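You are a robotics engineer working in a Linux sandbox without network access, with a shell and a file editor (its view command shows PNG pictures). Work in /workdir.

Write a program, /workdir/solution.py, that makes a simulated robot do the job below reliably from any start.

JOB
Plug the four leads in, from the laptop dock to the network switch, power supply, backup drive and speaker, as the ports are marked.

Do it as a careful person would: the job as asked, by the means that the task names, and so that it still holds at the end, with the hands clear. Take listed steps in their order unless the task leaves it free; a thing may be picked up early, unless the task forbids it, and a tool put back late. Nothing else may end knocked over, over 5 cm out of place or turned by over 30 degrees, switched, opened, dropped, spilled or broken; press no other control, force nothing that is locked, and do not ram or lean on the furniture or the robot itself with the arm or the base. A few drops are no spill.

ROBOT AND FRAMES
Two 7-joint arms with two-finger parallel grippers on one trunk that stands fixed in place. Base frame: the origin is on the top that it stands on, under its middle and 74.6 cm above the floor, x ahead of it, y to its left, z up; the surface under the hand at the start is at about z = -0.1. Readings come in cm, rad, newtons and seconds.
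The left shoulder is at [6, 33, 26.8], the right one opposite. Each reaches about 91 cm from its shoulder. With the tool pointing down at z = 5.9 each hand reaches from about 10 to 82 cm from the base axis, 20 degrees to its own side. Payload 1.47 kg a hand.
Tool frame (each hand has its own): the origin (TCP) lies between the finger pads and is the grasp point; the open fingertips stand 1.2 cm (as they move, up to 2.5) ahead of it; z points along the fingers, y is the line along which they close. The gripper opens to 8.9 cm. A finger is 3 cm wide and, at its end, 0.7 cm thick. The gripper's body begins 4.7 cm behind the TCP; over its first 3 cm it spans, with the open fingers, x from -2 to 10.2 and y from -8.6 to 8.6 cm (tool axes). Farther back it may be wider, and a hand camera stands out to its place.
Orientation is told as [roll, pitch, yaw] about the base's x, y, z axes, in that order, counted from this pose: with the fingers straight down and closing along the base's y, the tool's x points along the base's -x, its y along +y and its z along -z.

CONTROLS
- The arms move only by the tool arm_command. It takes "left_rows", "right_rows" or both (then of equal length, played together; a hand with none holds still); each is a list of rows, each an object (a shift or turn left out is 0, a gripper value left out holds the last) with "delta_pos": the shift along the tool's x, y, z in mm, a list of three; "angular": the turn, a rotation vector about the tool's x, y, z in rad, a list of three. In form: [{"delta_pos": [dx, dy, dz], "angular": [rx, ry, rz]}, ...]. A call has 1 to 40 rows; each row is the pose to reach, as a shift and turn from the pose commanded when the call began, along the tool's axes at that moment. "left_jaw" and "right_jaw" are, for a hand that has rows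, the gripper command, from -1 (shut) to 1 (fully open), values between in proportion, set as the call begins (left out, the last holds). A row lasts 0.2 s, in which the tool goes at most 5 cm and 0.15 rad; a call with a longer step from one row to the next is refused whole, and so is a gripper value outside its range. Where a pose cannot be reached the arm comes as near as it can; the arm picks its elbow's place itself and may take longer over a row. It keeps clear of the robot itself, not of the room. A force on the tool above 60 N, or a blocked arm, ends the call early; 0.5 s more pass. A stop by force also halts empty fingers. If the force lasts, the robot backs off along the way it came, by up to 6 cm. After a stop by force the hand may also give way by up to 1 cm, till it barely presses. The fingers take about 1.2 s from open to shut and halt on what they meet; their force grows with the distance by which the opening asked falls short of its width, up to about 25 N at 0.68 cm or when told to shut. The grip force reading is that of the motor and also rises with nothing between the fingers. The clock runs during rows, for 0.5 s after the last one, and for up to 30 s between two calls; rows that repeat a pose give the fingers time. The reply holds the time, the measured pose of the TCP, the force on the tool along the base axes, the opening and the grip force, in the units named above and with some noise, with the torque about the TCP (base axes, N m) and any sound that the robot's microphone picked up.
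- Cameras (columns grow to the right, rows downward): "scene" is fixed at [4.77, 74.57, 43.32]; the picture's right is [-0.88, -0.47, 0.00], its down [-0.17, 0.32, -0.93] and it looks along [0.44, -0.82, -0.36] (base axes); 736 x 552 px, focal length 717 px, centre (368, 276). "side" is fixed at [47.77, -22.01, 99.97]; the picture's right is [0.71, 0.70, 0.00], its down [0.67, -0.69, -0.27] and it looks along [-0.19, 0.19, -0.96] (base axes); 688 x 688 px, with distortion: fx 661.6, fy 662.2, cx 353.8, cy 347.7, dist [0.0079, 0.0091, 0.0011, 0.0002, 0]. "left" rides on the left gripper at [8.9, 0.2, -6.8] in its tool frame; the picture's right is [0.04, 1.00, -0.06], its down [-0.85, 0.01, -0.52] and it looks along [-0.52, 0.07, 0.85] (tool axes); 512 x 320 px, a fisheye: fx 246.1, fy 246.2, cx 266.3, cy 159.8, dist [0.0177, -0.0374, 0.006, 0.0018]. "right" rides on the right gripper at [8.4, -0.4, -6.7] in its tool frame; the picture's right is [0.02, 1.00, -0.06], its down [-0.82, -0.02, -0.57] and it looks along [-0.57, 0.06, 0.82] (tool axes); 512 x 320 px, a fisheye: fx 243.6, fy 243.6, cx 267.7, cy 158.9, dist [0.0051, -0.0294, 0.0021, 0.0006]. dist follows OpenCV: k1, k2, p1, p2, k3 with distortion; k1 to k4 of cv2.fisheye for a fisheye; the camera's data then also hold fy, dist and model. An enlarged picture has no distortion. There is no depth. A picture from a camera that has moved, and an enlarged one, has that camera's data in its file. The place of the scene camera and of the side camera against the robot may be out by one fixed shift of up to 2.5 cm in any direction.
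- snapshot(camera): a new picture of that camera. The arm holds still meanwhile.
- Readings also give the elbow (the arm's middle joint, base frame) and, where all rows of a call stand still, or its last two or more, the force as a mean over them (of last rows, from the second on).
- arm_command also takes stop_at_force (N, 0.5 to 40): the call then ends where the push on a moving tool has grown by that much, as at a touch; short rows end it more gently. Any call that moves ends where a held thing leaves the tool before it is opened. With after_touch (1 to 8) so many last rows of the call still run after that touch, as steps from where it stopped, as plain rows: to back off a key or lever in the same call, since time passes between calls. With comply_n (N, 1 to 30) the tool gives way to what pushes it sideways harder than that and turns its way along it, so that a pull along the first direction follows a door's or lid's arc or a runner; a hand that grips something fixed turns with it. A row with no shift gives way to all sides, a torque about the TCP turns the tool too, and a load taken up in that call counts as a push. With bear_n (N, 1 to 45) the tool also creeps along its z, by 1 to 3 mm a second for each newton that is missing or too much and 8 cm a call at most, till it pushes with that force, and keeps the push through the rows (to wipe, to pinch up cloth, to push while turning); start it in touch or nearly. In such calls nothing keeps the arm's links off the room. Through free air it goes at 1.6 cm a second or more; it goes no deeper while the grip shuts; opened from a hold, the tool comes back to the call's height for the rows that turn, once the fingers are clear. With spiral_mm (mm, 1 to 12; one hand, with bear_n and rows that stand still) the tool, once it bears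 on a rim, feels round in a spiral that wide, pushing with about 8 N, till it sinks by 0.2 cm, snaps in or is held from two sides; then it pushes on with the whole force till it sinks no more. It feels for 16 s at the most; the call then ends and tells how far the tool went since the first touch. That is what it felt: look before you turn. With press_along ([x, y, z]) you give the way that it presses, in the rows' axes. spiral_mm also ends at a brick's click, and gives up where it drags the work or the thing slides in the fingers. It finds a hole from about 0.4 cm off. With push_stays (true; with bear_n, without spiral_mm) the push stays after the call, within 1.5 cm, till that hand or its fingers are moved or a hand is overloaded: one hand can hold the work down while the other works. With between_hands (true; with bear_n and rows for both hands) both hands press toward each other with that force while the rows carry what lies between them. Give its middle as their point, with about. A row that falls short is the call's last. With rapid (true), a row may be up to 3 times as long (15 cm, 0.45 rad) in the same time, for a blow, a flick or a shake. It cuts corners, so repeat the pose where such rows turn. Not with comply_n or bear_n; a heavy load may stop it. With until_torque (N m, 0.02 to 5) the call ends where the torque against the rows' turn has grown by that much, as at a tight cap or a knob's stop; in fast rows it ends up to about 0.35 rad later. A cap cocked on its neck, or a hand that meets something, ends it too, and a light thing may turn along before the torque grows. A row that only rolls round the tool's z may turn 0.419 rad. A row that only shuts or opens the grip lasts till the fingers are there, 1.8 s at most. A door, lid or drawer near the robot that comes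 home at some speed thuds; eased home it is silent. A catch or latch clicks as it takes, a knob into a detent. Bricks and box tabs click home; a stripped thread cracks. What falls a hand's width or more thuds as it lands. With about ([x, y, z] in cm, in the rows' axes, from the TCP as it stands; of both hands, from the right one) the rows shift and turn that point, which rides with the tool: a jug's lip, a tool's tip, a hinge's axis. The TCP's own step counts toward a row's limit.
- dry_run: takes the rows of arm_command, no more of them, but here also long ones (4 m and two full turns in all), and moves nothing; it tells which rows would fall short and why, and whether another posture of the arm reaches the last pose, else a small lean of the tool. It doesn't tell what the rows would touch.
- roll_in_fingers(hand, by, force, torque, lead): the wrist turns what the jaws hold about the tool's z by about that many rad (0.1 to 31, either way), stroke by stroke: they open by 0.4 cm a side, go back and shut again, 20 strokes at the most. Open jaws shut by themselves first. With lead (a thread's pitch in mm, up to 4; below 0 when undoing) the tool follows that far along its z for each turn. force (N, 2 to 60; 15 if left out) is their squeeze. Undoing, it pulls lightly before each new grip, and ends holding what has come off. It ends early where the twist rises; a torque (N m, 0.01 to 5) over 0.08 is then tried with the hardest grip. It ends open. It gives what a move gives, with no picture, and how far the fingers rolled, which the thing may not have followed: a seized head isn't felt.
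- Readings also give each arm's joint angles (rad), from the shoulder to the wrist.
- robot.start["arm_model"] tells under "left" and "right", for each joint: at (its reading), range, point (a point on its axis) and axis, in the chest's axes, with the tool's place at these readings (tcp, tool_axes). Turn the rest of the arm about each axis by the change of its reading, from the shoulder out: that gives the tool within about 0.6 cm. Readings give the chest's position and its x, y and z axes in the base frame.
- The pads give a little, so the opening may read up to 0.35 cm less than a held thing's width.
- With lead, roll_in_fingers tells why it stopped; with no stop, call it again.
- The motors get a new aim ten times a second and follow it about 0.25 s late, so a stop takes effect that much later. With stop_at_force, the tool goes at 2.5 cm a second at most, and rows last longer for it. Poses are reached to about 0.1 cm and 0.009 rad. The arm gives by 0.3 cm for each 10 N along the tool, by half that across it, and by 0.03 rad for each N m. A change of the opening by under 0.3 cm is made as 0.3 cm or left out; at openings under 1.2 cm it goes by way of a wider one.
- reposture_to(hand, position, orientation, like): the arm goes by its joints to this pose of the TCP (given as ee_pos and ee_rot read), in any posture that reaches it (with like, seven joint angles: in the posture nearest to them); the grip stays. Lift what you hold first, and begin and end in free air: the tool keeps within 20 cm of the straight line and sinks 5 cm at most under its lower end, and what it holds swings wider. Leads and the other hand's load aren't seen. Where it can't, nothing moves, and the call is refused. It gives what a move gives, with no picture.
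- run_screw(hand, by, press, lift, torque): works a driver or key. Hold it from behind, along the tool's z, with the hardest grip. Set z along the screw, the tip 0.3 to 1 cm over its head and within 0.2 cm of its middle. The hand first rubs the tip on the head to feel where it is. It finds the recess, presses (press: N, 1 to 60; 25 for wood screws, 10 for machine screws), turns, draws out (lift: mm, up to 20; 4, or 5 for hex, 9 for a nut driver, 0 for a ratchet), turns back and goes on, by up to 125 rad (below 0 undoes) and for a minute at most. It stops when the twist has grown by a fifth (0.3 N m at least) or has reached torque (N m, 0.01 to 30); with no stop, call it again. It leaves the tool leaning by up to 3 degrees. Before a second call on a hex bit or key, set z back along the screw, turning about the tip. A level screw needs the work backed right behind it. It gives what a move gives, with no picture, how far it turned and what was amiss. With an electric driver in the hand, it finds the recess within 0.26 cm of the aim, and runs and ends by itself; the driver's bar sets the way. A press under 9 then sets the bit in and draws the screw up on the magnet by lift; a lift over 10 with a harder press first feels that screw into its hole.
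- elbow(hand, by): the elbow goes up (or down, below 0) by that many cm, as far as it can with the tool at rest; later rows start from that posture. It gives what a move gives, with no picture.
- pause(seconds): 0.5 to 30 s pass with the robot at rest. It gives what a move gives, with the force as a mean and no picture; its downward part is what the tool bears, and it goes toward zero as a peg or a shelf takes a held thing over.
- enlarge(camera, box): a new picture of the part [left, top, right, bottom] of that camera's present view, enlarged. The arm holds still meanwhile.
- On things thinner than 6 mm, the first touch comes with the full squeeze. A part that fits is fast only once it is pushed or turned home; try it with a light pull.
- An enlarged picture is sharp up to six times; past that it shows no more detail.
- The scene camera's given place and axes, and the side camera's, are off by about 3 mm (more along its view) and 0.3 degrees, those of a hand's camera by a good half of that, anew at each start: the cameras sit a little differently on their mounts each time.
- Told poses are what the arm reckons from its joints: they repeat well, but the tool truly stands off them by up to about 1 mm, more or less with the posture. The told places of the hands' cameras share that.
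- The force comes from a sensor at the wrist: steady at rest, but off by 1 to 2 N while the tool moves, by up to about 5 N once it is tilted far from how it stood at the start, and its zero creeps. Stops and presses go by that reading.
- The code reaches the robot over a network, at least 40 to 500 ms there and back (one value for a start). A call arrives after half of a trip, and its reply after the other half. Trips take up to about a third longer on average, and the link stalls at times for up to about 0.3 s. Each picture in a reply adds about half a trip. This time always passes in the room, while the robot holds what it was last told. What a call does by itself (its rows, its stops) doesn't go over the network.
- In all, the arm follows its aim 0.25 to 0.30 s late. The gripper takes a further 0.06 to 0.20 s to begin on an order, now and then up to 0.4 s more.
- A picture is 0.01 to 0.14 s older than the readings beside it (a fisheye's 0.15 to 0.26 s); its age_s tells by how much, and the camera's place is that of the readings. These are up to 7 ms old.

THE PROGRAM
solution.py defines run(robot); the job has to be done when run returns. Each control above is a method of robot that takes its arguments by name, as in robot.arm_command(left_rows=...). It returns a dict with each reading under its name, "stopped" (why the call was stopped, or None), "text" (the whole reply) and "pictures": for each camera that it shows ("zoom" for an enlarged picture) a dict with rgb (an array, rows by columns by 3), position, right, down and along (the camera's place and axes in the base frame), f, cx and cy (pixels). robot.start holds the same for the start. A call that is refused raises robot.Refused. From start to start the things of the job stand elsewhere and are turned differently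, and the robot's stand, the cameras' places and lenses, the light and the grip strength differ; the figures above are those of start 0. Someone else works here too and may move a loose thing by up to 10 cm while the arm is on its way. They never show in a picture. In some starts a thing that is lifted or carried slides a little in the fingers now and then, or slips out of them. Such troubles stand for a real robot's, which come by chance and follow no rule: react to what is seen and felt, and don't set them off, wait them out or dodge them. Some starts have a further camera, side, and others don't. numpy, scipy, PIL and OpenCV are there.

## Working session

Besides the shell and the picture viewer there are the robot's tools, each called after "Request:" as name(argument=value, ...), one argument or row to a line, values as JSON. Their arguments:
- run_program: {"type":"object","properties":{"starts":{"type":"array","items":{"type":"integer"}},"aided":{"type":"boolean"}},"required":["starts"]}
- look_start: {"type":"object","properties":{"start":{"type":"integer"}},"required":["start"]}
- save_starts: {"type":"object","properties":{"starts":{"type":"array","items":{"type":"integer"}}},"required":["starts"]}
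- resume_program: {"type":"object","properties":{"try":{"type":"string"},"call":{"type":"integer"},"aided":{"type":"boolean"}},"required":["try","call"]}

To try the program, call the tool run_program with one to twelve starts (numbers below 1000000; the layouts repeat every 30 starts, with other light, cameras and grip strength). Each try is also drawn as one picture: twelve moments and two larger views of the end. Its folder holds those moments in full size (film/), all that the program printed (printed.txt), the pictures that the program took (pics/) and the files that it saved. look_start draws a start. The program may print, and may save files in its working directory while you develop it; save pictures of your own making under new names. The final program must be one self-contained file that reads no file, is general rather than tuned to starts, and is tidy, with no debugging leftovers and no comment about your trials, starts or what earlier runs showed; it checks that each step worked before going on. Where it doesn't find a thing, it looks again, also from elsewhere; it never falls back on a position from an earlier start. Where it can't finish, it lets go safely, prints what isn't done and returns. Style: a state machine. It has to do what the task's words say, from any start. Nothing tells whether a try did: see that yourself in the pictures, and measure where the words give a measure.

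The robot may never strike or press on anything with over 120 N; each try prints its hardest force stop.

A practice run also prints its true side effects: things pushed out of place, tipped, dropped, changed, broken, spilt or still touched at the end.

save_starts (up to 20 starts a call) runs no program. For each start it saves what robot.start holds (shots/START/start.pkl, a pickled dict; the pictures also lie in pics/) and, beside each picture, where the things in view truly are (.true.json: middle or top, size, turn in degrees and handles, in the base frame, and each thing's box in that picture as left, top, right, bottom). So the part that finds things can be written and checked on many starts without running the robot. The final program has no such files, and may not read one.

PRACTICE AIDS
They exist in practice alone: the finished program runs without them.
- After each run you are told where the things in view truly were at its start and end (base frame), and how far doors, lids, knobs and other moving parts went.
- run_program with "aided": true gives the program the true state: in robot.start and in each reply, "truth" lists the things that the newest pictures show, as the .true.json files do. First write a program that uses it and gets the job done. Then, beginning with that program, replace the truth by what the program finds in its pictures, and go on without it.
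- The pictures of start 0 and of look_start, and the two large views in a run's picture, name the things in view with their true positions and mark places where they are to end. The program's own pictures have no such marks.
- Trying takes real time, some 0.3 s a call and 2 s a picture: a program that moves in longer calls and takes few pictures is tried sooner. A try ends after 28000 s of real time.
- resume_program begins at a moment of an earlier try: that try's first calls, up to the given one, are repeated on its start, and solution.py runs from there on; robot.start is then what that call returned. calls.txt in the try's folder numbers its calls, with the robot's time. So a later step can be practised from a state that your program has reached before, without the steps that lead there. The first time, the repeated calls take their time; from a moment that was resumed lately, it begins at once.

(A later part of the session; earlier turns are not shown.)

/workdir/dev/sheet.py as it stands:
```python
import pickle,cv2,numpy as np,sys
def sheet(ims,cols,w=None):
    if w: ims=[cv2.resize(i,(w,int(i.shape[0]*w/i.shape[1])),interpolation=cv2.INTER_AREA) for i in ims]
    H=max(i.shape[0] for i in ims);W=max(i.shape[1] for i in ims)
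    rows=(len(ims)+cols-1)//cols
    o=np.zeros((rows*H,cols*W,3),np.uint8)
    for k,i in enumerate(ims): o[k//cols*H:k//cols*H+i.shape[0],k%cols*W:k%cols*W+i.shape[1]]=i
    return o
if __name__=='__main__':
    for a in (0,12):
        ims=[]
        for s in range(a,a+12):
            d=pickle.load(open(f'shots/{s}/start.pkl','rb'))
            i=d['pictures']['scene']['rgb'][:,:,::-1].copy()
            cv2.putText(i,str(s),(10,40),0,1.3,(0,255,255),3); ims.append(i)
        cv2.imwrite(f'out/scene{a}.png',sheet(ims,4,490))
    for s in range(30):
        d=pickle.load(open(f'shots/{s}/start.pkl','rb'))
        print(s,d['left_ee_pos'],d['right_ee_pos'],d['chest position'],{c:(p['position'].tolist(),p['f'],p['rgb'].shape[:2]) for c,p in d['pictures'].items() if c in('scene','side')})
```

```bash
cd /workdir && cat parts/p1_geometry.py parts/p3_plugs.py
```

```text
"""Plug the four leads in between the laptop dock and the devices beside it.

The hand cameras read the labels over the ports and find the plugs.  Each plug
is pinched by its body, felt into its port, pushed until it snaps in and then
looked at.  Lengths are in cm, angles in rad and forces in N, in the base frame.
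"""
from contextlib import suppress
from dataclasses import dataclass
from enum import Enum, auto
from functools import lru_cache
from itertools import permutations, product

import cv2
import numpy as np
from scipy import ndimage
from scipy.optimize import least_squares, minimize
from scipy.spatial.transform import Rotation

# ------------------------------------------------------------------ geometry

UP = np.array([0.0, 0.0, 1.0])
FINGERS_DOWN = np.diag([-1.0, 1.0, -1.0])
CORNERS = np.array([(x, y, z) for x in (-1, 1) for y in (-1, 1) for z in (-1, 1)], float)


def ahead(yaw):
    return np.array([np.cos(yaw), np.sin(yaw), 0.0])


def leftward(yaw):
    return ahead(yaw + np.pi / 2)


def bearing(vector):
    return np.arctan2(vector[1], vector[0])


def level_axes(yaw):
    """Rows: ahead, left and up of something that faces this way."""
    return np.array([ahead(yaw), leftward(yaw), UP])


def wrap(angle):
    return (angle + np.pi) % (2 * np.pi) - np.pi


def unit(vector):
    return vector / np.linalg.norm(vector)


def level_distance(a, b):
    return np.linalg.norm(np.asarray(a)[..., :2] - np.asarray(b)[..., :2], axis=-1)


def make_pose(position, yaw, lean=0.0, roll=0.0):
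    """The position and orientation of a tool that faces yaw, its wrist leant back and rolled to the left."""
    return np.append(position, Rotation.from_euler("yxz", [-lean, -roll, yaw]).as_euler("xyz"))


def shifted(pose, shift):
    return pose + np.append(shift, [0, 0, 0])


def tool_axes(pose):
    """Columns: the tool's x, y and z."""
    return Rotation.from_euler("xyz", pose[3:]).as_matrix() @ FINGERS_DOWN


def from_tool(pose, points):
    return pose[:3] + np.asarray(points) @ tool_axes(pose).T


def to_tool(pose, points):
    return (points - pose[:3]) @ tool_axes(pose)


def pose_putting(tool_point, place, *angles):
    """The pose that brings this point of the tool to that place."""
    return make_pose(place - from_tool(make_pose(np.zeros(3), *angles), tool_point), *angles)


def blur(image, sigma):
    return cv2.GaussianBlur(image, (0, 0), sigma) if sigma > 0.3 else image


def box_points(low, high, spacing):
    """A lattice of points on the faces of a box."""
    ticks = [np.linspace(a, b, int(np.ceil((b - a) / spacing)) + 1) for a, b in zip(low, high)]
    points = np.stack(np.meshgrid(*ticks), -1).reshape(-1, 3)
    return points[((points == low) | (points == high)).any(1)]


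class View:
    """An enlarged, undistorted picture with its camera."""

    def __init__(self, picture, correction=0.0):
        self.rgb = np.asarray(picture["rgb"], np.float32)
        self.grey = self.rgb.mean(2)
        self.eye = np.asarray(picture["position"], float) + correction
        self.axes = np.array([picture[k] for k in ("right", "down", "along")], float)
        self.focal = picture["f"]
        self.centre = np.array([picture["cx"], picture["cy"]])

    def project(self, points):
        local = (points - self.eye) @ self.axes.T
        return local[..., :2] / np.maximum(local[..., 2:], 0.1) * self.focal + self.centre

    def shows(self, points, margin=0):
        pixels = self.project(points)
        return ((pixels >= margin) & (pixels < np.array(self.grey.shape[::-1]) - 1 - margin)).all(-1)

    def at_height(self, pixels, z):
        flat = (np.asarray(pixels, float) - self.centre) / self.focal
        rays = flat @ self.axes[:2] + self.axes[2]
        return self.eye + rays * (z - self.eye[2]) / np.minimum(rays[..., 2:], -0.2)

    def smoothed(self, image, point, cell):
        """The image, blurred for sampling on a grid of this cell size near the point."""
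        return blur(image, 0.4 * cell * self.focal / np.linalg.norm(point - self.eye))

    def sample(self, image, points):
        pixels = self.project(points).astype(np.float32)
        return cv2.remap(image, pixels, None, cv2.INTER_LINEAR, borderMode=cv2.BORDER_REPLICATE)


# ---------------------------------------------------------------- the things

@dataclass(frozen=True)
class Lead:
    """A kind of lead, with its plugs, its ports and the device at its far end."""
    name: str
    device: str
    device_size: tuple      # depth, width, height
    label: str
    letter_height: float
    hole: tuple             # width, height
    body: tuple             # the plug's length, width, height
    tip: float              # length of the part that enters the port
    is_round: bool
    hue: tuple              # weights of log red, green, blue that set it off from the desk

    @property
    def is_black(self):
        return max(self.hue) < 0


LEADS = (
    Lead("network", "network switch", (6.6, 9.4, 5.5), "NET", 0.778, (1.29, 0.92),
         (2.8, 1.5, 1.3), 1.3, False, (0.7, 0.3, -1.0)),
    Lead("power", "power supply", (11.0, 7.8, 5.5), "POWER", 0.599, (0.67, 0.67),
         (3.0, 1.2, 1.2), 0.9, True, (-0.34, -0.33, -0.33)),
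    Lead("drive", "backup drive", (12.5, 6.2, 10.0), "DRIVE", 0.748, (1.32, 0.57),
         (3.0, 1.7, 1.0), 0.9, False, (-0.8, -0.2, 1.0)),
    Lead("sound", "speaker", (8.5, 8.8, 15.1), "SOUND", 0.630, (0.47, 0.47),
         (2.8, 1.2, 1.2), 1.4, True, (-0.6, 1.0, -0.4)),
)
HUES = np.float32([lead.hue for lead in LEADS if not lead.is_black]).T
DOCK = "laptop dock"
DOCK_SIZE = (7.5, 19.4, 6.1)
PORT_HEIGHT = 3.0           # over the desk
LABEL_RISE = 1.72           # from a port's middle to its label's
RIM = 0.06
BOOT, BOOT_WIDTH = 0.9, 0.6   # the sleeve between a plug and its cord
CORD_RADIUS = 0.2


@dataclass
class Block:
    """An upright box, given by the middle of its lower front edge."""
    foot: np.ndarray
    yaw: float
    size: tuple

    def corners(self, margin=0.0):
        depth, width, height = self.size
        low, high = np.array([0, -width / 2, 0]), np.array([depth, width / 2, height])
        return self.foot + box_points(low - margin, high + margin, 1e3) @ level_axes(self.yaw)

    def distance(self, points):
        """From its faces; below zero inside."""
        half = np.array(self.size) / 2
        beyond = abs((points - self.foot) @ level_axes(self.yaw).T - half * [1, 0, 1]) - half
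        return np.linalg.norm(np.maximum(beyond, 0), axis=-1) + np.minimum(beyond.max(-1), 0)


FULL_OPENING = 8.9
FINGER_HALF = 1.55          # half a finger's width
FINGER_THICK = 0.75
FINGER_END = 2.48           # ahead of the TCP, when nearly shut
FINGERTIPS = np.array([0, 0, FINGER_END])
HEEL = np.array([FINGER_HALF, 0, FINGER_END])       # their lowest corner when the wrist leans back


def hand_boxes(opening):
    """The gripper as boxes (low, high) in its tool frame."""
    inner = opening / 2
    back = 1.3 * (opening / FULL_OPENING) ** 2
    one_side = [
        ((-FINGER_HALF, inner, -1.6 - back), (FINGER_HALF, inner + FINGER_THICK, FINGER_END - back)),
        ((-0.9, inner, -1.6 - back), (0.9, inner + 1.25, 1.9 - back)),
        ((-1.4, inner, -2.6 - back), (1.4, inner + 1.8, -1.2 - back)),
        ((-1.4, 0.5, -4.7), (1.4, inner + 3.2, -2.6 - back)),
        ((-0.8, 4.0, -7.7), (0.8, min(inner + 5.4, 8.6), -4.0)),
    ]
    other_side = [((a[0], -b[1], a[2]), (b[0], -a[1], b[2])) for a, b in one_side]
    return one_side + other_side + [
        ((-2.25, -5.1, -7.7), (2.3, 5.1, -4.7)),         # body
        ((-3.2, -5.1, -12.0), (3.2, 5.1, -7.7)),
        ((-4.2, -5.3, -24.0), (4.2, 5.3, -12.0)),
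        ((-5.35, -2.6, -12.2), (-3.0, 2.6, -7.7)),      # housing on its front
        ((7.6, -2.2, -10.2), (11.6, 2.2, -5.9)),        # camera
    ]


@lru_cache(maxsize=None)
def hand_points(opening):
    return np.vstack([box_points(np.array(low), np.array(high), 0.8 if high[2] > -4.5 else 1.6)
                      for low, high in hand_boxes(opening)])


def opening_hand():
    return np.vstack([hand_points(opening) for opening in (2.0, FULL_OPENING)])
# ------------------------------------------------------------ finding plugs

LIKELY, SURE = 0.55, 0.74     # a plug's match
CORD_STEP = 0.5
CORD_BENDS = np.array([-1.3, -0.95, -0.6, -0.3, -0.15, 0, 0.15, 0.3, 0.6, 0.95, 1.3])      # where it leaves a plug


@dataclass
class Plug:
    lead: Lead
    middle: np.ndarray      # of its body
    yaw: float              # the way its tip points
    match: float

    def along(self, distance):
        return self.middle + ahead(self.yaw) * distance

    @property
    def front(self):
        return self.along(self.lead.body[0] / 2)

    @property
    def tail(self):
        return self.along(-self.lead.body[0] / 2 - BOOT)


def squash(rise):
    return rise / np.hypot(rise, 0.22)


def crisp_edges(image, faint):
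    """Two layers that tell the direction of the image's sharp edges, whichever side is the brighter."""
    detail = np.atleast_3d(blur(image, 0.6) - blur(image, 1.5))
    doubled = ((np.gradient(detail, axis=0) + 1j * np.gradient(detail, axis=1)) ** 2).mean(2)
    doubled /= abs(doubled) + faint ** 2
    return np.float32(np.dstack([doubled.real, doubled.imag]))


def ring(x, radius):
    angles = np.linspace(0, 2 * np.pi, 16, endpoint=False)
    return np.stack([np.full(16, x), radius * np.cos(angles), radius * np.sin(angles)], 1)


def edge_points(outline, spacing):
    """Points round a convex outline that runs anticlockwise, with their outward normals."""
    sides = np.roll(outline, -1, 0) - outline
    lengths = np.linalg.norm(sides, axis=1) + 1e-9
    ends = np.cumsum(lengths)
    walked = np.arange(spacing / 2, ends[-1], spacing)
    side = np.searchsorted(ends, walked)
    heading = sides[side] / lengths[side, None]
    return outline[side] + heading * (walked - ends[side] + lengths[side])[:, None], heading[:, ::-1] * [1, -1]


def plug_outline(lead, yaw, sight):
    """A plug's edge as cast along the line of sight onto its level.

    Gives points, their outward normals, and weights that average them into
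    the body's two flanks, its front and the boot.
    """
    half = np.array(lead.body) / 2
    if lead.is_round:
        body = np.vstack([ring(-half[0], half[1]), ring(half[0], half[1])])
    else:
        body = CORNERS * (half - [0, 0, 0.08])
    boot = np.vstack([ring(-half[0], 0.36), ring(-half[0] - BOOT, 0.25)])
    cast = level_axes(yaw) @ np.vstack([np.eye(2), -sight[:2] / sight[2]])
    (body, body_normals), (boot, boot_normals) = (
        edge_points(cv2.convexHull(np.float32(solid @ cast))[:, 0], 0.15) for solid in (body, boot))
    points, normals = np.vstack([body, boot]), np.vstack([body_normals, boot_normals])
    on_body = np.arange(len(points)) < len(body)
    off_body = ((points[:, None] - body) * body_normals).sum(-1).max(1) > 0.08
    forward, left = level_axes(yaw)[:2, :2] @ normals.T
    parts = np.array([on_body & (left > 0.7), on_body & (left < -0.7),
                      on_body & (forward > 0.7), off_body & (abs(left) > 0.8)])
    return points, normals, (parts / np.maximum(parts.sum(1, keepdims=True), 1)).T


class DeskMap:
    """A view laid flat just over the desk, with what has each lead's colour."""

    def __init__(self, view, desk, hiding, is_desk, cell):
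        self.view, self.desk, self.cell = view, desk, cell
        self.level = desk + 0.55
        rows, cols = view.grey.shape
        corners = view.at_height([[0, 0], [cols, 0], [0, rows], [cols, rows]], self.level)[:, :2]
        self.origin = np.maximum(corners.min(0), view.eye[:2] - 45)
        end = np.minimum(corners.max(0), view.eye[:2] + 45)
        x, y = np.meshgrid(*(np.arange(a, b, cell) for a, b in zip(self.origin, end)), indexing="ij")
        grid = np.stack([x, y, np.full_like(x, self.level)], -1)

        hidden = np.zeros(view.grey.shape, np.uint8)
        for solid in hiding:
            if ((solid - view.eye) @ view.axes[2]).min() > 1:
                cv2.fillConvexPoly(hidden, cv2.convexHull(np.int32(view.project(solid))), 255)
        self.seen = view.shows(grid) & is_desk(grid) & (view.sample(hidden, grid) == 0)

        colours = view.sample(blur(view.rgb, 0.7), grid)
        logs = np.log(colours + 12)
        logs -= self.bare_desk(logs)
        glare = np.clip(colours.min(2) / 85, 1, 2.4)        # by which white light pales a colour
        self.tint = {lead: logs @ np.float32(lead.hue) * (1 if lead.is_black else glare) for lead in LEADS}
        colourful = np.max([self.tint[lead] for lead in LEADS if not lead.is_black], 0)
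        self.mask = {}
        for lead, tint in self.tint.items():
            if lead.is_black:
                tint -= np.maximum(colourful - 0.15, 0)
                shade = cv2.morphologyEx(np.where(self.seen, tint, 9), cv2.MORPH_OPEN, self.disc(1.0))
                found = (tint - shade > 0.25) & (tint > 0.25) & (colourful < 0.3)
            else:
                found = (tint >= colourful) & (tint > 0.28)
            self.mask[lead] = cv2.morphologyEx(np.uint8(found & self.seen), cv2.MORPH_OPEN, self.disc(0.11))
        coloured = np.max([self.mask[lead] for lead in LEADS if not lead.is_black], 0)
        self.unshaded = 1 - cv2.dilate(coloured, self.disc(0.5))        # clear of the coloured leads' shadows

    def disc(self, radius):
        return cv2.getStructuringElement(cv2.MORPH_ELLIPSE, (2 * round(radius / self.cell) + 1,) * 2)

    def bare_desk(self, logs):
        """The desk's own shade, as it would be without the leads."""
        every = round(0.4 / self.cell)
        coarse, seen = logs[::every, ::every], self.seen[::every, ::every]
        usual = np.median(coarse[seen], 0) if seen.any() else 0
        bare = seen & (((coarse - usual) @ HUES).max(2) < 0.4)
        nearest = ndimage.distance_transform_edt(~bare, return_distances=False, return_indices=True)
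        coarse = ndimage.median_filter(coarse[tuple(nearest)], (15, 15, 1))
        return cv2.resize(blur(coarse, 1.0), logs.shape[1::-1])

    def read(self, layer, points):
        where = np.moveaxis((points[..., :2] - self.origin) / self.cell, -1, 0)
        return ndimage.map_coordinates(layer, where, output=np.float32, order=1)

    def agreement(self, lead, middles, yaw, reach):
        """Up to 1 for each middle: how well a plug and the start of its cord fit there."""
        def tint(offsets):
            return self.read(self.tint[lead], middles[:, None] + offsets)

        sight = np.append(middles.mean(0), self.level) - self.view.eye
        points, normals, parts = plug_outline(lead, yaw, sight)
        rise = tint(points - normals * reach) - tint(points + normals * reach)
        if lead.is_black and reach < 0.1:       # only crispness tells its edge from a shadow's
            slope = (tint(points - normals * 2.5 * reach) - tint(points + normals * 2.5 * reach)) / 2.5
            rise = 2.5 * abs(rise - slope) + 0.3 * rise
        edges = (squash(rise) * self.read(self.seen, middles[:, None] + points - normals * reach)) @ parts

        ways = np.stack([np.cos(yaw + CORD_BENDS), np.sin(yaw + CORD_BENDS)], 1)[:, None]
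        cords = -ahead(yaw)[:2] * (lead.body[0] / 2 + BOOT) - ways * [[0.4], [0.8], [1.2]]
        ridges = self.ridge(lead, middles[:, None, None] + cords, ways).mean(2)
        ridge = (ridges * np.where(abs(CORD_BENDS) < 0.5, 1, 0.7)).max(1)
        signs = np.column_stack([edges, ridge])
        return 0.8 * signs.mean(1) + 0.2 * signs.min(1)

    def ridge(self, lead, points, ways):
        """Up to 1 where the lead's cord runs through the points along these ways."""
        aside = ways[..., ::-1] * [-0.45, 0.45]
        on, left, right = (self.read(self.tint[lead], points + aside * side) for side in (0, 1, -1))
        return squash(on - np.maximum(left, right)) * self.read(self.seen, points)

    def fit_plug(self, lead, near):
        def best_of(middle, yaws, span, reach):
            shifts = np.stack(np.meshgrid(*[np.arange(-span, span + 0.01, reach)] * 2), -1).reshape(-1, 2)
            scores = np.array([self.agreement(lead, middle + shifts, yaw, reach) for yaw in yaws])
            turned, shifted = np.unravel_index(scores.argmax(), scores.shape)
            return np.append(middle + shifts[shifted], yaws[turned]), scores.max()

        pose, match = best_of(near, np.arange(-np.pi, np.pi, np.pi / 16), 1.0, 0.2)
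        if match > 0.25:
            reach = 1.4 * self.cell
            pose, _ = best_of(pose[:2], pose[2] + np.linspace(-0.24, 0.24, 9), 0.45, reach)
            best = minimize(lambda p: -self.agreement(lead, p[None, :2], p[2], reach)[0], pose,
                            method="Nelder-Mead", options={"xatol": 0.004, "fatol": 0.002, "maxfev": 80,
                                                           "initial_simplex": pose + np.eye(4, 3) * 0.05})
            pose, match = best.x, -best.fun
        return Plug(lead, np.append(pose[:2], self.desk + lead.body[2] / 2), wrap(pose[2]), match)

    def plugs(self, lead):
        """The plugs of this lead that lie in view, the surest first."""
        solid = cv2.morphologyEx(self.mask[lead], cv2.MORPH_CLOSE, self.disc(0.3))
        bulk = blur(np.float32(solid), 0.55 / self.cell)
        found = []
        for _ in range(7):
            _, most, _, (col, row) = cv2.minMaxLoc(bulk)
            if most < 0.5:
                break
            cv2.circle(bulk, (col, row), round(1.4 / self.cell), 0, -1)
            found.append(self.fit_plug(lead, self.origin + np.array([row, col]) * self.cell))
        if lead.is_black:
            coloured = [plug for other in LEADS if not other.is_black for plug in self.plugs(other)]
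            found = [plug for plug in found if all(level_distance(plug.middle, c.middle) > 1.25 for c in coloured)]
        return distinct([plug for plug in found if plug.match > LIKELY])

    def cord(self, plug):
        """Points half a centimetre apart along the cord, from this plug as far as it can be followed."""
        bends = np.linspace(-0.3, 0.3, 7)
        start = self.view.at_height(self.view.project(plug.tail), self.level)
        paths, headings, scores = start[None, None, :2], np.array([plug.yaw + np.pi]), np.zeros(1)
        best, best_score = paths[0], 0.0
        while scores[0] > best_score - 3.5 and paths.shape[1] < 130:
            headings = (headings[:, None] + bends).ravel()
            ways = np.stack([np.cos(headings), np.sin(headings)], 1)
            paths = np.repeat(paths, len(bends), axis=0)
            ends = paths[:, -1] + CORD_STEP * ways
            ridge = self.ridge(plug.lead, ends, ways).clip(0)
            if plug.lead.is_black:
                ridge *= self.read(self.unshaded, ends)
            scores = (scores[:, None] - 3 * bends ** 2).ravel() + ridge - 0.35
            order = np.argsort(-scores)
            cells = np.round(np.column_stack([ends / 0.15, headings / 0.15]))[order]
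            kept = order[np.sort(np.unique(cells, axis=0, return_index=True)[1])[:60]]
            paths, headings, scores = np.hstack([paths, ends[:, None]])[kept], headings[kept], scores[kept]
            if scores[0] > best_score:
                best, best_score = paths[0], scores[0]
        return np.column_stack([best, np.full(len(best), self.desk)])

    def standoff(self, home):
        """How far a plug's shoulders stand behind those of this one; None if there are none."""
        (length, width, _), step = home.lead.body, 0.04
        out, aside = np.meshgrid(np.arange(-1.4, 3.0, step), np.arange(-1.7, 1.7, step), indexing="ij")
        grid = home.along(-length / 2) + np.stack([-out, aside], -1) @ level_axes(home.yaw)[:2]
        half_width = np.interp(out, [-0.02, 0.02, BOOT - 0.02, BOOT + 0.02], [width / 2, 0.37, 0.28, CORD_RADIUS])
        drawn = crisp_edges(np.clip((half_width - abs(aside)) / step + 0.5, 0, 1), 0.3)[10:-42, 10:-10]
        seen = crisp_edges(np.log(self.view.sample(self.view.rgb, grid) + 12), 0.025)
        _, match, _, (_, row) = cv2.minMaxLoc(cv2.matchTemplate(seen, drawn, cv2.TM_CCOEFF_NORMED))
        return (row - 10) * step if match > 0.19 else None

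    def clutter(self, lead, middle, yaw, half_length, half_width, own=np.inf, dark=0.03):
        """The area that leads cover in a rectangle.

        This lead does not count within its own half-width of the middle line.
        What is dark may be a shadow and counts for less.
        """
        along, across = np.mgrid[-half_length:half_length:0.1, -half_width:half_width:0.1]
        points = middle + along[..., None] * ahead(yaw) + across[..., None] * leftward(yaw)
        covers = {other: self.read(self.mask[other], points) for other in LEADS}
        covers[lead] *= abs(across) > own
        dark = dark * self.read(self.unshaded, points)
        return 0.01 * sum((cover * (dark if other.is_black else 1)).sum() for other, cover in covers.items())


def distinct(plugs):
    """Of plugs that overlap, only the best."""
    def spine(plug):
        return np.linspace(plug.tail, plug.front, 8)

    kept = []
    for plug in sorted(plugs, key=lambda p: -p.match):
        if all(np.sort(level_distance(spine(plug)[:, None], spine(other)).min(1))[1] > 0.95 for other in kept):
            kept.append(plug)
    return kept
```

```bash
cd /workdir && cat parts/p4_hand.py parts/p5_desk.py; cat dev/lib.py dev/c.py dev/show.py dev/p.sh dev/s.sh
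```

```text
# ------------------------------------------------------------------ the hands

# Straight edges of a fully open finger, in the tool frame.
FINGER_EDGES = np.array([
    [(1.1, 4.45, 1.09), (-1.0, 4.45, 1.09)],        # the pad's end
    [(-1.43, 4.45, 0.6), (-1.43, 4.45, -1.1)],        # the pad's front
    [(1.55, 5.21, 0.85), (1.55, 5.21, -0.45)],        # the back of the plate behind it
    [(1.45, 4.85, 1.17), (1.45, 5.15, 1.17)],         # that plate's end
])


def camera_error(views, pose):
    """How far a hand's camera sits off its told place, from its views of the two fingers."""
    offsets = np.arange(-0.66, 0.67, 0.02)
    errors = np.stack(np.meshgrid(offsets, offsets, offsets), -1).reshape(-1, 3)
    across = np.arange(-1.0, 1.0, 0.01)
    score = -0.5 * (errors ** 2).sum(1)
    for view, side in zip(views, (-1, 1)):
        for first, last in from_tool(pose, FINGER_EDGES * [1, side, 1]):
            normal = unit(np.cross(first - view.eye, last - view.eye))
            strip = view.sample(np.sqrt(view.rgb), np.linspace(first, last, 40) + across[:, None, None] * normal)
            step = np.linalg.norm(np.gradient(blur(strip, 1.6), axis=0), axis=2)
            score += np.interp(errors @ -(normal @ tool_axes(pose)), across, (step / (step + 0.3)).mean(1))
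    return errors[score.argmax()]


class Setback(Exception):
    """A step did not work out."""


# Resting poses with their joint angles.  Unfolded, an arm reaches farther.  With its wrist folded over,
# the last joint is in mid-range while the hand faces ahead.  Both elbows stand to the left, away from the wall.
UNFOLDED = {"left": (make_pose([29, 34, 32], 1.0), [0.54, -0.95, -0.34, 2.45, -0.28, 1.61, -1.82]),
            "right": (make_pose([28, -24, 32], -1.0), [-0.5, -1.03, 0.5, 2.42, 0.42, 1.68, -2.32])}
FOLDED = {"left": (make_pose([29, 39, 28], 0.0), [1.12, -0.65, -0.85, 2.24, 2.66, -1.39, 0.47]),
          "right": (make_pose([25, -23, 28], 0.0), [-0.92, -0.77, 0.78, 2.32, -2.63, -1.44, -0.37])}
# Halfway between the two the hand points into the free middle, so that the elbow need not swing back.
HALF_FOLDED = {
    "left": (np.array([37.0, 10.5, 57.0, 1.6, 0.63, -2.36]), [0.97, -0.96, -0.04, 2.5, 1.57, -0.14, -0.67]),
    "right": (np.array([41.4, 0.5, 53.3, 1.44, -1.39, -1.27]), [-0.18, -0.87, 0.73, 2.33, -1.08, 0.15, -1.34])}
ARM_GIVE = 0.015        # for each newton
STILL_ROWS = [{"delta_pos": [0, 0, 0]}] * 7
SHOULDERS = {"left": np.array([6.0, 33.0, 26.8]), "right": np.array([6.0, -33.0, 26.8])}


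def cramp(pose):
    """By how much the wrist comes nearer to a shoulder than is comfortable."""
    wrist = from_tool(pose, [0, 0, -24.7])
    return max(0.0, *(23 - level_distance(wrist, shoulder) for shoulder in SHOULDERS.values()))


def stretch(hand, pose):
    """By how much a folded wrist is farther out than it can hold the tool upright."""
    wrist = from_tool(pose, [0, 0, -24.7]) - SHOULDERS[hand.name]
    return np.hypot(max(level_distance(wrist, UP) - 33, 0), wrist[2] - 5) - 26


class Hand:
    """One arm with its gripper and camera."""

    def __init__(self, robot, name):
        self.robot, self.name = robot, name
        self.heard = set()
        self.note(robot.start)
        self.posture, self.rest = None, self.pose
        self.lens = View(robot.start["pictures"][name])
        self.eye = to_tool(self.pose, self.lens.eye)
        self.eye_axes = self.lens.axes @ tool_axes(self.pose)
        self.eye_error = np.zeros(3)

    def note(self, reply):
        self.pose = np.array([*reply[self.name + "_ee_pos"], *reply[self.name + "_ee_rot"]], float)
        self.elbow, self.joints = reply[self.name + "_elbow"], reply[self.name + "_joint angles"]
        self.stopped = reply.get("stopped")
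        self.opening, self.force = reply[self.name + "_opening"], np.array(reply[self.name + "_wrist_force"])
        sounds = " ".join(line for line in reply["text"].splitlines() if line.startswith("heard"))
        self.heard |= {sound for sound in ("snap", "pop") if sound in sounds}
        return reply

    def is_at(self, pose):
        return np.linalg.norm((pose - self.pose) * [1, 1, 1, 10, 10, 10]) < 0.9

    def rows(self, poses):
        return {self.name + "_rows": [
            {"delta_pos": (10 * to_tool(self.pose, pose[:3])).tolist(),
             "angular": Rotation.from_matrix(tool_axes(self.pose).T @ tool_axes(pose)).as_rotvec().tolist()}
            for pose in poses]}

    def command(self, poses, opening=None, **options):
        if opening is not None:
            options[self.name + "_jaw"] = 2 * opening / FULL_OPENING - 1
        return self.note(self.robot.arm_command(**self.rows(poses), **options))

    def reaches(self, *poses):
        """Whether it can come down to each of these poses in turn."""
        way = [pose for low in poses for pose in (shifted(low, 6 * UP), low)]
        return "fall short" not in self.robot.dry_run(**self.rows(way))["text"]

    def move(self, *poses, step=4.0, opening=None, guard=None):
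        """Go through the poses; False if a push of guard newtons or the arm's reach ends it early."""
        path = [self.pose]
        for pose in poses:
            change = pose - path[-1]
            count = np.ceil(max(np.linalg.norm(change[:3]) / step, np.linalg.norm(change[3:]) / 0.12))
            path += [*np.linspace(path[-1], pose, int(count) + 1)[1:], pose]
        options = {"stop_at_force": guard} if guard else {}
        for first in range(1, len(path), 40):
            part = path[first:first + 40]
            self.command(part, opening, **options)
            if self.stopped or not self.is_at(part[-1]):
                return False
        self.mind_elbow()
        return True

    def bear(self, force, point, rows, **options):
        return self.note(self.robot.arm_command(
            **{self.name + "_rows": rows}, bear_n=round(np.linalg.norm(force), 1), about=point.tolist(),
            press_along=(unit(force) @ tool_axes(self.pose)).tolist(), **options))

    def ease_in(self, force, point):
        """Push with this force at a point of the tool, and let that point find its own way."""
        self.bear(force, point, STILL_ROWS, comply_n=2)

    def feel_for_hole(self, force, point):
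        """Feel round with this point of the tool; True if it ends in a hole."""
        reply = self.bear(force, point, STILL_ROWS, comply_n=30, spiral_mm=4)
        return "it sank and bears again" in reply["text"]

    def press(self, force, point, rock=0.0):
        """Push firmly at a point of the tool, taking out the sideways strain of the last push.

        To rock, the wrist leans back about that point by this angle, then a little ahead, and returns.
        """
        sideways = self.force - unit(force) * (self.force @ unit(force))
        relief = (10 * ARM_GIVE * sideways @ tool_axes(self.pose)).tolist()
        leans = np.interp(range(1, 15), [0, 5, 11, 13], [0, rock, -0.03, 0]).tolist() if rock else [0] * 7
        self.bear(force, point, [{"delta_pos": relief, "angular": [0, -lean, 0]} for lean in leans], comply_n=30)

    def mind_elbow(self):
        """Keep the wrist folded, for once it straightens out the elbow swings over to the wall."""
        shoulder = SHOULDERS[self.name]
        to_left = np.cross(unit(self.pose[:3] - shoulder), self.elbow - shoulder)[2]
        if self.posture is FOLDED and self.joints[5] > -0.5 and to_left > 1.5:
            self.note(self.robot.elbow(hand=self.name, by=-3))

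    def shift(self, by, **options):
        return self.move(shifted(self.pose, by), **options)

    def set_opening(self, opening):
        self.command([self.pose] * 3, opening)

    def take_posture(self, posture):
        """Go to rest in this posture, by the joints if the arm is not there already."""
        self.rest, goal = posture[self.name]
        if posture is self.posture and self.is_at(self.rest):
            return
        self.posture = None
        for stage in (HALF_FOLDED, posture) if abs(goal[4] - self.joints[4]) > 2 else (posture,):
            if not self.move_joints(*stage[self.name]):
                raise Setback(f"the {self.name} arm did not get into its posture")
        self.posture = posture

    def move_joints(self, pose, joints):
        for _ in range(6):
            with suppress(self.robot.Refused):      # the arm does not find its way at every attempt
                self.note(self.robot.reposture_to(hand=self.name, position=pose[:3].tolist(),
                                                  orientation=pose[3:].tolist(), like=joints))
                return not self.stopped
        return False

    def look(self, point, radius):
        """An enlarged view of what lies within the radius of the point."""
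        local = self.eye_axes @ (to_tool(self.pose, point) - self.eye)
        middle = self.lens.centre + self.lens.focal * np.arccos(unit(local)[2]) * unit(local[:2] + 1e-9)
        half = min(round(self.lens.focal * np.arctan(radius / np.linalg.norm(local))), 125)
        col, row = np.clip(middle, half, np.array(self.lens.grey.shape[::-1]) - half).astype(int).tolist()
        reply = self.robot.enlarge(camera=self.name, box=[col - half, row - half, col + half, row + half])
        return View(reply["pictures"]["zoom"], tool_axes(self.pose) @ self.eye_error)

    def calibrate(self):
        self.set_opening(FULL_OPENING)
        views = [self.look(from_tool(self.pose, [0.3, 4.6 * side, 0.8]), 2.3) for side in (-1, 1)]
        self.eye_error = self.eye_error + camera_error(views, self.pose)

    def solids(self):
        """The corners of the gripper's parts that stand in its camera's view."""
        return [from_tool(self.pose, box_points(np.array(low) - 0.1, np.array(high) + 0.1, 1e3))
                for low, high in hand_boxes(self.opening) if high[2] > -4.0]
# ------------------------------------------------------------------- the desk

@dataclass(frozen=True)
class Grip:
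    """A way for the fingers to stand astride a plug's body or boot."""
    gap: float              # from its front to theirs
    lean: float
    depth: float = 0.0      # by which they reach below it
    rock: float = 0.15      # the angle by which the plug may be rocked in its port
    is_firm: bool = True

    def pose(self, plug, roll=0.0):
        from_heel = [self.gap + 2 * FINGER_HALF * np.cos(self.lean), 0, plug.lead.body[2] / 2 + self.depth]
        front = HEEL + to_tool(make_pose(np.zeros(3), 0, self.lean), from_heel)
        return pose_putting(front, plug.front, plug.yaw, self.lean, roll)

    def width(self, lead):
        return lead.body[1] if self.gap < lead.body[0] else BOOT_WIDTH


# For a plug on the desk, and for one that sits in its port.  The later ones suit taller devices.
GRIPS = Grip(0.5, 0.0), Grip(1.3, 0.0), Grip(2.95, 0.07, is_firm=False)
SECOND_GRIPS = Grip(3.0, 0.13, 0.6, rock=0.06), Grip(2.8, 0.25, 1.0, rock=0.05)
# For a plug that is only to be laid elsewhere.
MOVING_GRIPS = *GRIPS[:2], Grip(0.3, 0.12), Grip(-1.4, 0.0)


@dataclass
class Hold:
    """A way to pinch a loose plug, or its cord at some length from it, in order to lay it elsewhere."""
    plug: Plug
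    pose: np.ndarray
    length: float = 0.0

    @property
    def width(self):
        return 2 * CORD_RADIUS if self.length else self.plug.lead.body[1]

    def laying(self, place):
        """The last two poses of the way to a place.  A cord is laid backward, so that the plug trails straight."""
        if self.length:
            is_reversed = ahead(self.pose[5]) @ (self.plug.middle - self.pose[:3]) < 0
            yaw = np.clip(place.yaw + is_reversed * np.copysign(np.pi, self.pose[5]), -2.0, 2.0)
            last = make_pose(np.append(place.along(-self.length)[:2], self.pose[2]), yaw)
        else:
            last = pose_putting(to_tool(self.pose, self.plug.middle), place.middle, place.yaw, -self.pose[4])
        return shifted(last, 3.5 * UP + min(self.length, 3.5) * ahead(place.yaw)), shifted(last, 0.3 * UP)


def plug_points(plug):
    half = np.array(plug.lead.body) / 2
    return plug.middle + box_points(-half, half + [plug.lead.tip, 0, 0], 1.0) @ level_axes(plug.yaw)


def plug_at(port, gap=0.0):
    """A plug on a port's axis, its body this far from the device."""
    return Plug(port.lead, port.mouth - ahead(port.yaw) * (gap + port.lead.body[0] / 2), port.yaw, 1.0)


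def plug_ending(lead, end, earlier):
    """A supposed plug at the end of a cord that comes from an earlier point."""
    yaw = bearing(end - earlier)
    return Plug(lead, end + ahead(yaw) * (lead.body[0] / 2 + BOOT) + UP * lead.body[2] / 2, yaw, 0.0)


class Desk:
    """The row of devices with its ports, and the room that it leaves for the hands."""

    def __init__(self, pairs):
        """Pairs: the two ports of each lead.  The dock's are those that stand closest together."""
        on_dock = min(product(*pairs), key=lambda ports: np.std([port.mouth[1] for port in ports]))
        self.ports = [port for pair in pairs for port in sorted(pair, key=lambda p: p not in on_dock)]
        for port in self.ports:
            port.device = DOCK if port in on_dock else port.lead.device
        x, y, z = np.array([port.mouth for port in self.ports]).T
        self.yaw = -np.arctan(np.polyfit(y, x, 1)[0])
        for port in self.ports:
            port.yaw = self.yaw
        self.origin = np.mean([port.mouth for port in on_dock], 0)
        self.touches = []
        self.set_height(np.median(z) - PORT_HEIGHT)
        sideways = [self.local(port.mouth)[1] for port in self.ports]
        self.span = min(sideways), max(sideways)

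    def under(self, point):
        return np.append(point[:2], self.height)

    def local(self, points):
        """Behind the devices' faces, to the left of the dock's middle and over the desk."""
        return (points - self.origin) @ level_axes(self.yaw).T

    def before(self, point, distance):
        return self.under(point) - ahead(self.yaw) * distance

    def behind_dock(self, point):
        return self.local(point)[0] - DOCK_SIZE[0]

    def ends(self, lead):
        return [port for port in self.ports if port.lead is lead]

    def is_desk(self, points):
        behind, sideways, _ = np.moveaxis(self.local(points), -1, 0)
        return (behind < 19) & (points[..., 0] > 0) & (sideways > self.span[0] - 24) & (sideways < self.span[1] + 16)

    def devices(self):
        others = [Block(self.under(port.mouth), self.yaw, port.lead.device_size)
                  for port in self.ports if port.device != DOCK]
        return [Block(self.origin, self.yaw, DOCK_SIZE), *others]

    def blocks(self, but=None):
        """What stands on the desk: devices, the robot and the plugs in their ports (but this one)."""
        blocks = self.devices() + [Block(self.under([-10, 0]), 0.0, (18, 16, 10))]
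        blocks += [Block(self.under(shoulder - [8.3, 0, 0]), 0.0, (16.6, 16.6, 1.2)) for shoulder in SHOULDERS.values()]
        for port in self.ports:
            if port.plugged and port is not but:
                length, width, height = port.lead.body
                blocks.append(Block(plug_at(port).tail - UP * height / 2, self.yaw, (length + BOOT, width, height)))
        return blocks

    def clearance(self, pose, points, but=None):
        """Between these points of the tool and whatever stands in the way of them from above."""
        points = from_tool(pose, points)
        behind, sideways, _ = self.local(points).T
        gaps = [19 - behind.max(), sideways.min() - self.span[0] + 24]
        for block in self.blocks(but):
            if level_distance(block.foot, pose) < 36:
                gaps.append(block.distance(np.maximum(points, [-np.inf, -np.inf, block.foot[2] + 0.3])).min())
        return min(gaps)

    def route(self, start, goal, points, lowest=7.0):
        """Up, across and down to the goal, no higher than these points of the tool need."""
        margin = min(1.2, *(self.clearance(end, points) - 0.1 for end in (start, goal)))
        for height in self.height + np.arange(lowest, 23.0):
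            first, second = (shifted(end, UP * max(height - end[2], 0)) for end in (start, goal))
            count = 2 + int(level_distance(start, goal) / 1.5 + np.linalg.norm(goal[3:] - start[3:]) / 0.2)
            if all(self.clearance(pose, points) > margin for pose in np.linspace(first, second, count)):
                return first, second, goal
        raise Setback("no clear way")

    def grip_for(self, port, grips, room):
        """The first of these grips that leaves so much room between the hand and the port's device."""
        return max(grips, key=lambda grip: min(self.clearance(grip.pose(plug_at(port)), hand_points(1.5), port), room))

    def room_over(self, pose, least):
        """The lowest pose over this one in which the hand has room to open."""
        poses = [shifted(pose, UP * rise) for rise in range(least, 24)]
        return next((pose for pose in poses if self.clearance(pose, opening_hand()) > 0.6), poses[-1])

    def seated_pose(self, port, grip):
        """The hand with a plug home in the port; a round plug is rolled as far as the arm needs."""
        rolls = np.linspace(0, 0.7, 8) if port.lead.is_round else [0.0]
        return min((grip.pose(plug_at(port), roll) for roll in rolls), key=cramp)

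    def felt(self, height):
        """Go by the height at which the fingers have touched the desk."""
        self.touches.append(height)
        self.set_height(np.percentile(self.touches, 30))

    def set_height(self, height):
        self.height = self.origin[2] = height
        for port in self.ports:
            port.mouth[2] = height + PORT_HEIGHT

    def viewpoint(self, hand, point, yaw, slant, distance, lean):
        """A pose whose camera looks down at the point, slanting ahead, from as near as there is room."""
        sight = ahead(yaw) * np.sin(slant) - UP * np.cos(slant)
        for further in range(20):
            pose = pose_putting(hand.eye, point - sight * (distance + further), yaw, lean)
            if self.clearance(pose, opening_hand()) > 1.2:
                return pose
        raise Setback("no room to look")

    def chart(self, hand, point, radius, port=None):
        """Map the desk round a point, or the level of the plug in a port."""
        hiding = hand.solids() + [block.corners(0.05) for block in self.blocks(but=port)]
        level = port.mouth[2] - 0.55 if port else self.height
        return DeskMap(hand.look(point, radius), level, hiding, self.is_desk, 0.1 if radius > 9 else 0.04)
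import glob,sys
sys.path.insert(0,'/workdir/dev')
for _f in sorted(glob.glob('/workdir/parts/p*.py')): exec(compile(open(_f).read(),_f,'exec'))
import data,time,pickle
from sheet import sheet
np.set_printoptions(precision=2,suppress=True,linewidth=200)
def chart_of(q):
    c=q['chart']; v=View(q,tool_axes(q['pose'])@q['err'])
    d=Desk.__new__(Desk); d.origin=c['origin']; d.yaw=c['yaw']; d.span=c['span']
    return DeskMap(v,c['desk'],c['hiding'],d.is_desk,c['cell'])
def chart_img(m,plugs=(),size=420):
    a,b=np.meshgrid(np.arange(m.seen.shape[0]),np.arange(m.seen.shape[1]),indexing='ij')
    g=np.stack([m.origin[0]+a*m.cell,m.origin[1]+b*m.cell,a*0+m.level],-1)
    i=np.uint8(255*(m.view.sample(m.view.rgb,g)/255)**.8)[:,:,::-1].copy()
    j=np.zeros_like(i); j[m.seen]=128
    for l,c in zip(LEADS,((0,255,255),(255,255,255),(255,0,0),(0,255,0))): j[m.mask[l]>0]=c
    for p in plugs:
        P=lambda x:tuple(np.int32((x[:2]-m.origin)/m.cell)[::-1].tolist())
        cv2.line(i,P(p.tail),P(p.front),(0,0,255),1); cv2.circle(i,P(p.front),3,(0,0,255),1)
    k=size/max(i.shape); return [cv2.resize(x[::-1,::-1],None,fx=k,fy=k,interpolation=cv2.INTER_AREA) for x in(i,j)]
def R(s): return data.load(glob.glob(f'/workdir/runs/{s}')[0])

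def job_of(run,plugged=(),height=None):
    import re
    T=open(f'/workdir/runs/{run}/trace.txt').read(); t=T[T.index('  desk '):]; t=t[:t.index(']]')]
    v=np.array(re.findall(r'-?\d+\.?\d*(?:e-?\d+)?',t),float); h,yaw,o=v[0],v[1],v[2:5]; A=v[5:].reshape(4,8).T
    ports=[Port(LEADS[k//2],o+A[k,:3]@level_axes(yaw),yaw,A[k,3]) for k in range(8)]
    j=Job.__new__(Job); j.desk=Desk([ports[k:k+2] for k in range(0,8,2)]); j.awkward=[]; j.mistaken=[]
    if height is not None: j.desk.set_height(height)
    for k in plugged: j.desk.ports[k].plugged=True
    return j
exec(open('/workdir/dev/lib.py').read())
ims=[]
for a in sys.argv[1:]:
    r,ks=a.split(':'); L=R(r.replace('_','_start'))
    for k in eval(ks+','):
        m=chart_of(L[k]); P=[p for l in LEADS for p in m.plugs(l)]
        print(a,k,*[f'{p.lead.name[0]} {p.middle[:2]} {p.yaw:.2f} m{p.match:.2f}' for p in P],sep=' | ')
        ims+=chart_img(m,P,380)
cv2.imwrite('/workdir/out/show.png',sheet(ims,4,None))
import sys,pickle,cv2,numpy as np
sys.path.insert(0,'/workdir/dev')
from sheet import sheet
run=sys.argv[1]; import data,glob; L=data.load(glob.glob(f'/workdir/runs/{run}*')[0])
idx=eval(sys.argv[2]); cols=int(sys.argv[3]); w=int(sys.argv[4]) if len(sys.argv)>4 else None
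g=float(sys.argv[5]) if len(sys.argv)>5 else 1
ims=[]
for k in idx:
    i=L[k]['rgb'][:,:,::-1].copy(); i=(255*(i/255.)**g).astype(np.uint8); cv2.putText(i,f"{k} {L[k]['tag']}",(5,22),0,0.7,(0,255,255),2); ims.append(i)
cv2.imwrite('/workdir/out/show.png',sheet(ims,cols,w))
#!/bin/bash
# p.sh run from to
sed -E 's/hardest press of base, trunk or arm so far: ([0-9]+) N//; s/stops so far: [0-9]+, the hardest at [0-9]+ N//; s/stopped in row ([0-9]+) \((left|right) hand\): /STOP\1 /; s/the force on the tool changed by as much.*/touch/; s/; the commanded pose.*//; s/.stop_at_force.: /g/; s/the (left|right) tool went since the first touch/went/; s/ +/ /g; s/\{\}//' /workdir/runs/${1/_/_start}/trace.txt | sed -n "${2:-1},${3:-\$}p"
#!/bin/bash
/workdir/dev/p.sh $1 | grep -n -E "^==|^[a-z_]+:|pic \|.*\| |seat|hold len|clutter|pop|SHORT|limit|leant" | grep -v -E "take_stock|recover|check_below|== carry|== enter_port|== push_home|gauge_port|== check_seat" | sed -E 's/ call ([0-9]+) t [0-9]+ pic / c\1 p/' | cut -c1-${2:-130}
```

```bash
cd /workdir && dev/s.sh 052_232 | head -50; python dev/show.py 052_start232 "[46,47,48,49]" 2 520 0.8
```

```text
1:== get_ready c0 p0
12:== read_ports c13 p4
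24:== find_plug c31 p16
26: pic | 16 | n [46.13 23.98] 0.40 m0.59
27: pic | 17 | n [46.17 24.12] 0.44 m0.71
29: pic | 18 | n [46.23 24.16] 0.42 m0.89
30: pic | 19 | n [46.3 24.19] 0.43 m0.67
31: 38 l [46.45 5.99 26.67] [-0.01 -0.13 0.01] [0.3 0.5 0. ] 8.87 E30 J1.4,-1.7 left SHORT: row 8 (row 8: joint 1, 6 at its end; s
32: 39 l [46.46 6.03 26.68] [-0.01 -0.13 0.01] [ 0.4 0.6 -0.1] 8.87 E30 J1.4,-1.7 left SHORT: row 2 (row 2: joint 1, 6 at its end;
35: pic | 21 | n [46.31 24.13] 0.41 m0.97
36: pic | 22 | n [46.22 24.12] 0.41 m0.91
38:== free_plug c43 p23 network network switch
40: pic | 23 | n [46.21 24.16] 0.44 m0.90
41: hold len 0.0 n [46.21 24.16] 0.44 m0.90 -> n [39.45 32.64] 0.02 m1.00
53:== find_plug c57 p24
57: pic | 25 | n [39.61 32.62] 0.30 m0.69
58: pic | 26 | n [39.18 32.45] 0.32 m0.56
59: 63 l [46.62 6.05 26.51] [-0. -0.14 0.02] [ 0. 0.2 -0.4] 8.87 E30 J1.4,-1.7 left SHORT: row 8 (row 8: joint 1, 6 at its end; sh
60: 64 l [46.67 6. 26.53] [-0.01 -0.14 0.02] [ 0.3 0.5 -0.4] 8.87 E30 J1.4,-1.6 left SHORT: row 2 (row 2: joint 1, 6 at its end; s
67: pic | 30 | n [37.54 31.6 ] 0.47 m0.58
75: 79 l [49.52 5.92 19.4 ] [ 0. -0.13 0.01] [ 0.5 0.2 -0.3] 8.87 E30 J1.4,-1.7 left SHORT: row 12 (row 12: joint 1, 6 at its end;
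76: 80 l [49.57 5.85 19.36] [-0.01 -0.14 0.01] [ 0.6 0.3 -0.4] 8.87 E30 J1.4,-1.6 left SHORT: row 2 (row 2: joint 1, 6 at its end;
89: pic | 37 | n [39.62 32.54] 0.33 m0.91
90: pic | 38 | n [39.59 32.55] 0.33 m0.87
98:== sight_plug c98 p41 network network switch
100: pic | 41 | n [39.63 32.63] 0.33 m0.74
102: pic | 42 | n [39.62 32.64] 0.32 m0.77
103: clutter 0.00
104:== pick c102 p43 network network switch
127: seat network -0.2
129:== find_plug c120 p44
134: 125 l [46.46 5.99 26.52] [-0. -0.14 0.01] [ 0.5 0.1 -0.4] 8.87 E30 J1.4,-1.7 left SHORT: row 8 (row 8: joint 1, 6 at its end;
135: 126 l [46.51 5.95 26.56] [-0.01 -0.14 0.01] [ 0.5 0. -0.3] 8.87 E30 J1.4,-1.7 left SHORT: row 2 (row 2: joint 1, 6 at its end
149: 140 l [49.54 6.06 19.2 ] [-0. -0.13 0.01] [ 0.3 0.1 -0.6] 8.87 E30 J1.4,-1.6 left SHORT: row 12 (row 12: joint 1, 6 at its en
150: 141 l [49.59 5.98 19.25] [-0. -0.13 0.01] [ 0.6 0.1 -0.3] 8.87 E30 J1.4,-1.6 left SHORT: row 2 (row 2: joint 1, 6 at its end;
164:== follow_cord c154 p56 network laptop dock
167: 159 l [49.58 9.05 22.9 ] [-0.01 -0. 0.02] [ 0.3 0. -0.2] 8.87 E30 J1.2,-1.7 left SHORT: row 3 (row 3: joint 1, 6 at its end; 
168: 160 l [49.57 9.07 22.92] [-0.01 -0. 0.02] [ 0.4 -0.1 0. ] 8.87 E30 J1.2,-1.7 left SHORT: row 2 (row 2: joint 1, 6 at its end;
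169:== free_plug c161 p59 network laptop dock
170: 162 l [49.54 8.93 23.02] [-0.01 -0. 0.02] [ 0.4 -0.3 -0.3] 8.87 E30 J1.2,-1.7 left SHORT: row 2 (row 2: joint 1, 6 at its end
172: hold len 10.3 n [49.44 5.42] -1.03 m0.00 -> n [41.61 7.59] -0.78 m1.00
177:free_plug: the fingers came down on something
181:== find_plug c170 p60
186: 175 l [46.48 6.04 26.52] [-0. -0.14 0.02] [ 0.4 0.3 -0.3] 8.87 E30 J1.4,-1.6 left SHORT: row 8 (row 8: joint 1, 6 at its end;
187: 176 l [46.48 6.04 26.51] [-0. -0.14 0.02] [ 0.6 0.2 -0.3] 8.87 E30 J1.4,-1.6 left SHORT: row 2 (row 2: joint 1, 6 at its end;
201: 190 l [49.69 6.16 19.19] [ 0. -0.13 0.01] [ 0.6 0.1 -0.5] 8.87 E30 J1.4,-1.7 left SHORT: row 12 (row 12: joint 1, 6 at its en
202: 191 l [49.73 6.09 19.12] [ 0. -0.13 0.01] [ 0.7 -0.2 -0.5] 8.87 E30 J1.4,-1.6 left SHORT: row 2 (row 2: joint 1, 6 at its end
216:== follow_cord c204 p72 network laptop dock
219: 209 l [49.47 9.06 22.86] [-0. -0. 0.02] [ 0.8 -0.3 0. ] 8.87 E30 J1.2,-1.7 left SHORT: row 3 (row 3: joint 1, 6 at its end; s
220: 210 l [49.54 8.97 22.86] [-0. -0. 0.02] [ 0.3 -0.1 0. ] 8.87 E30 J1.2,-1.7 left SHORT: row 2 (row 2: joint 1, 6 at its end; s
```

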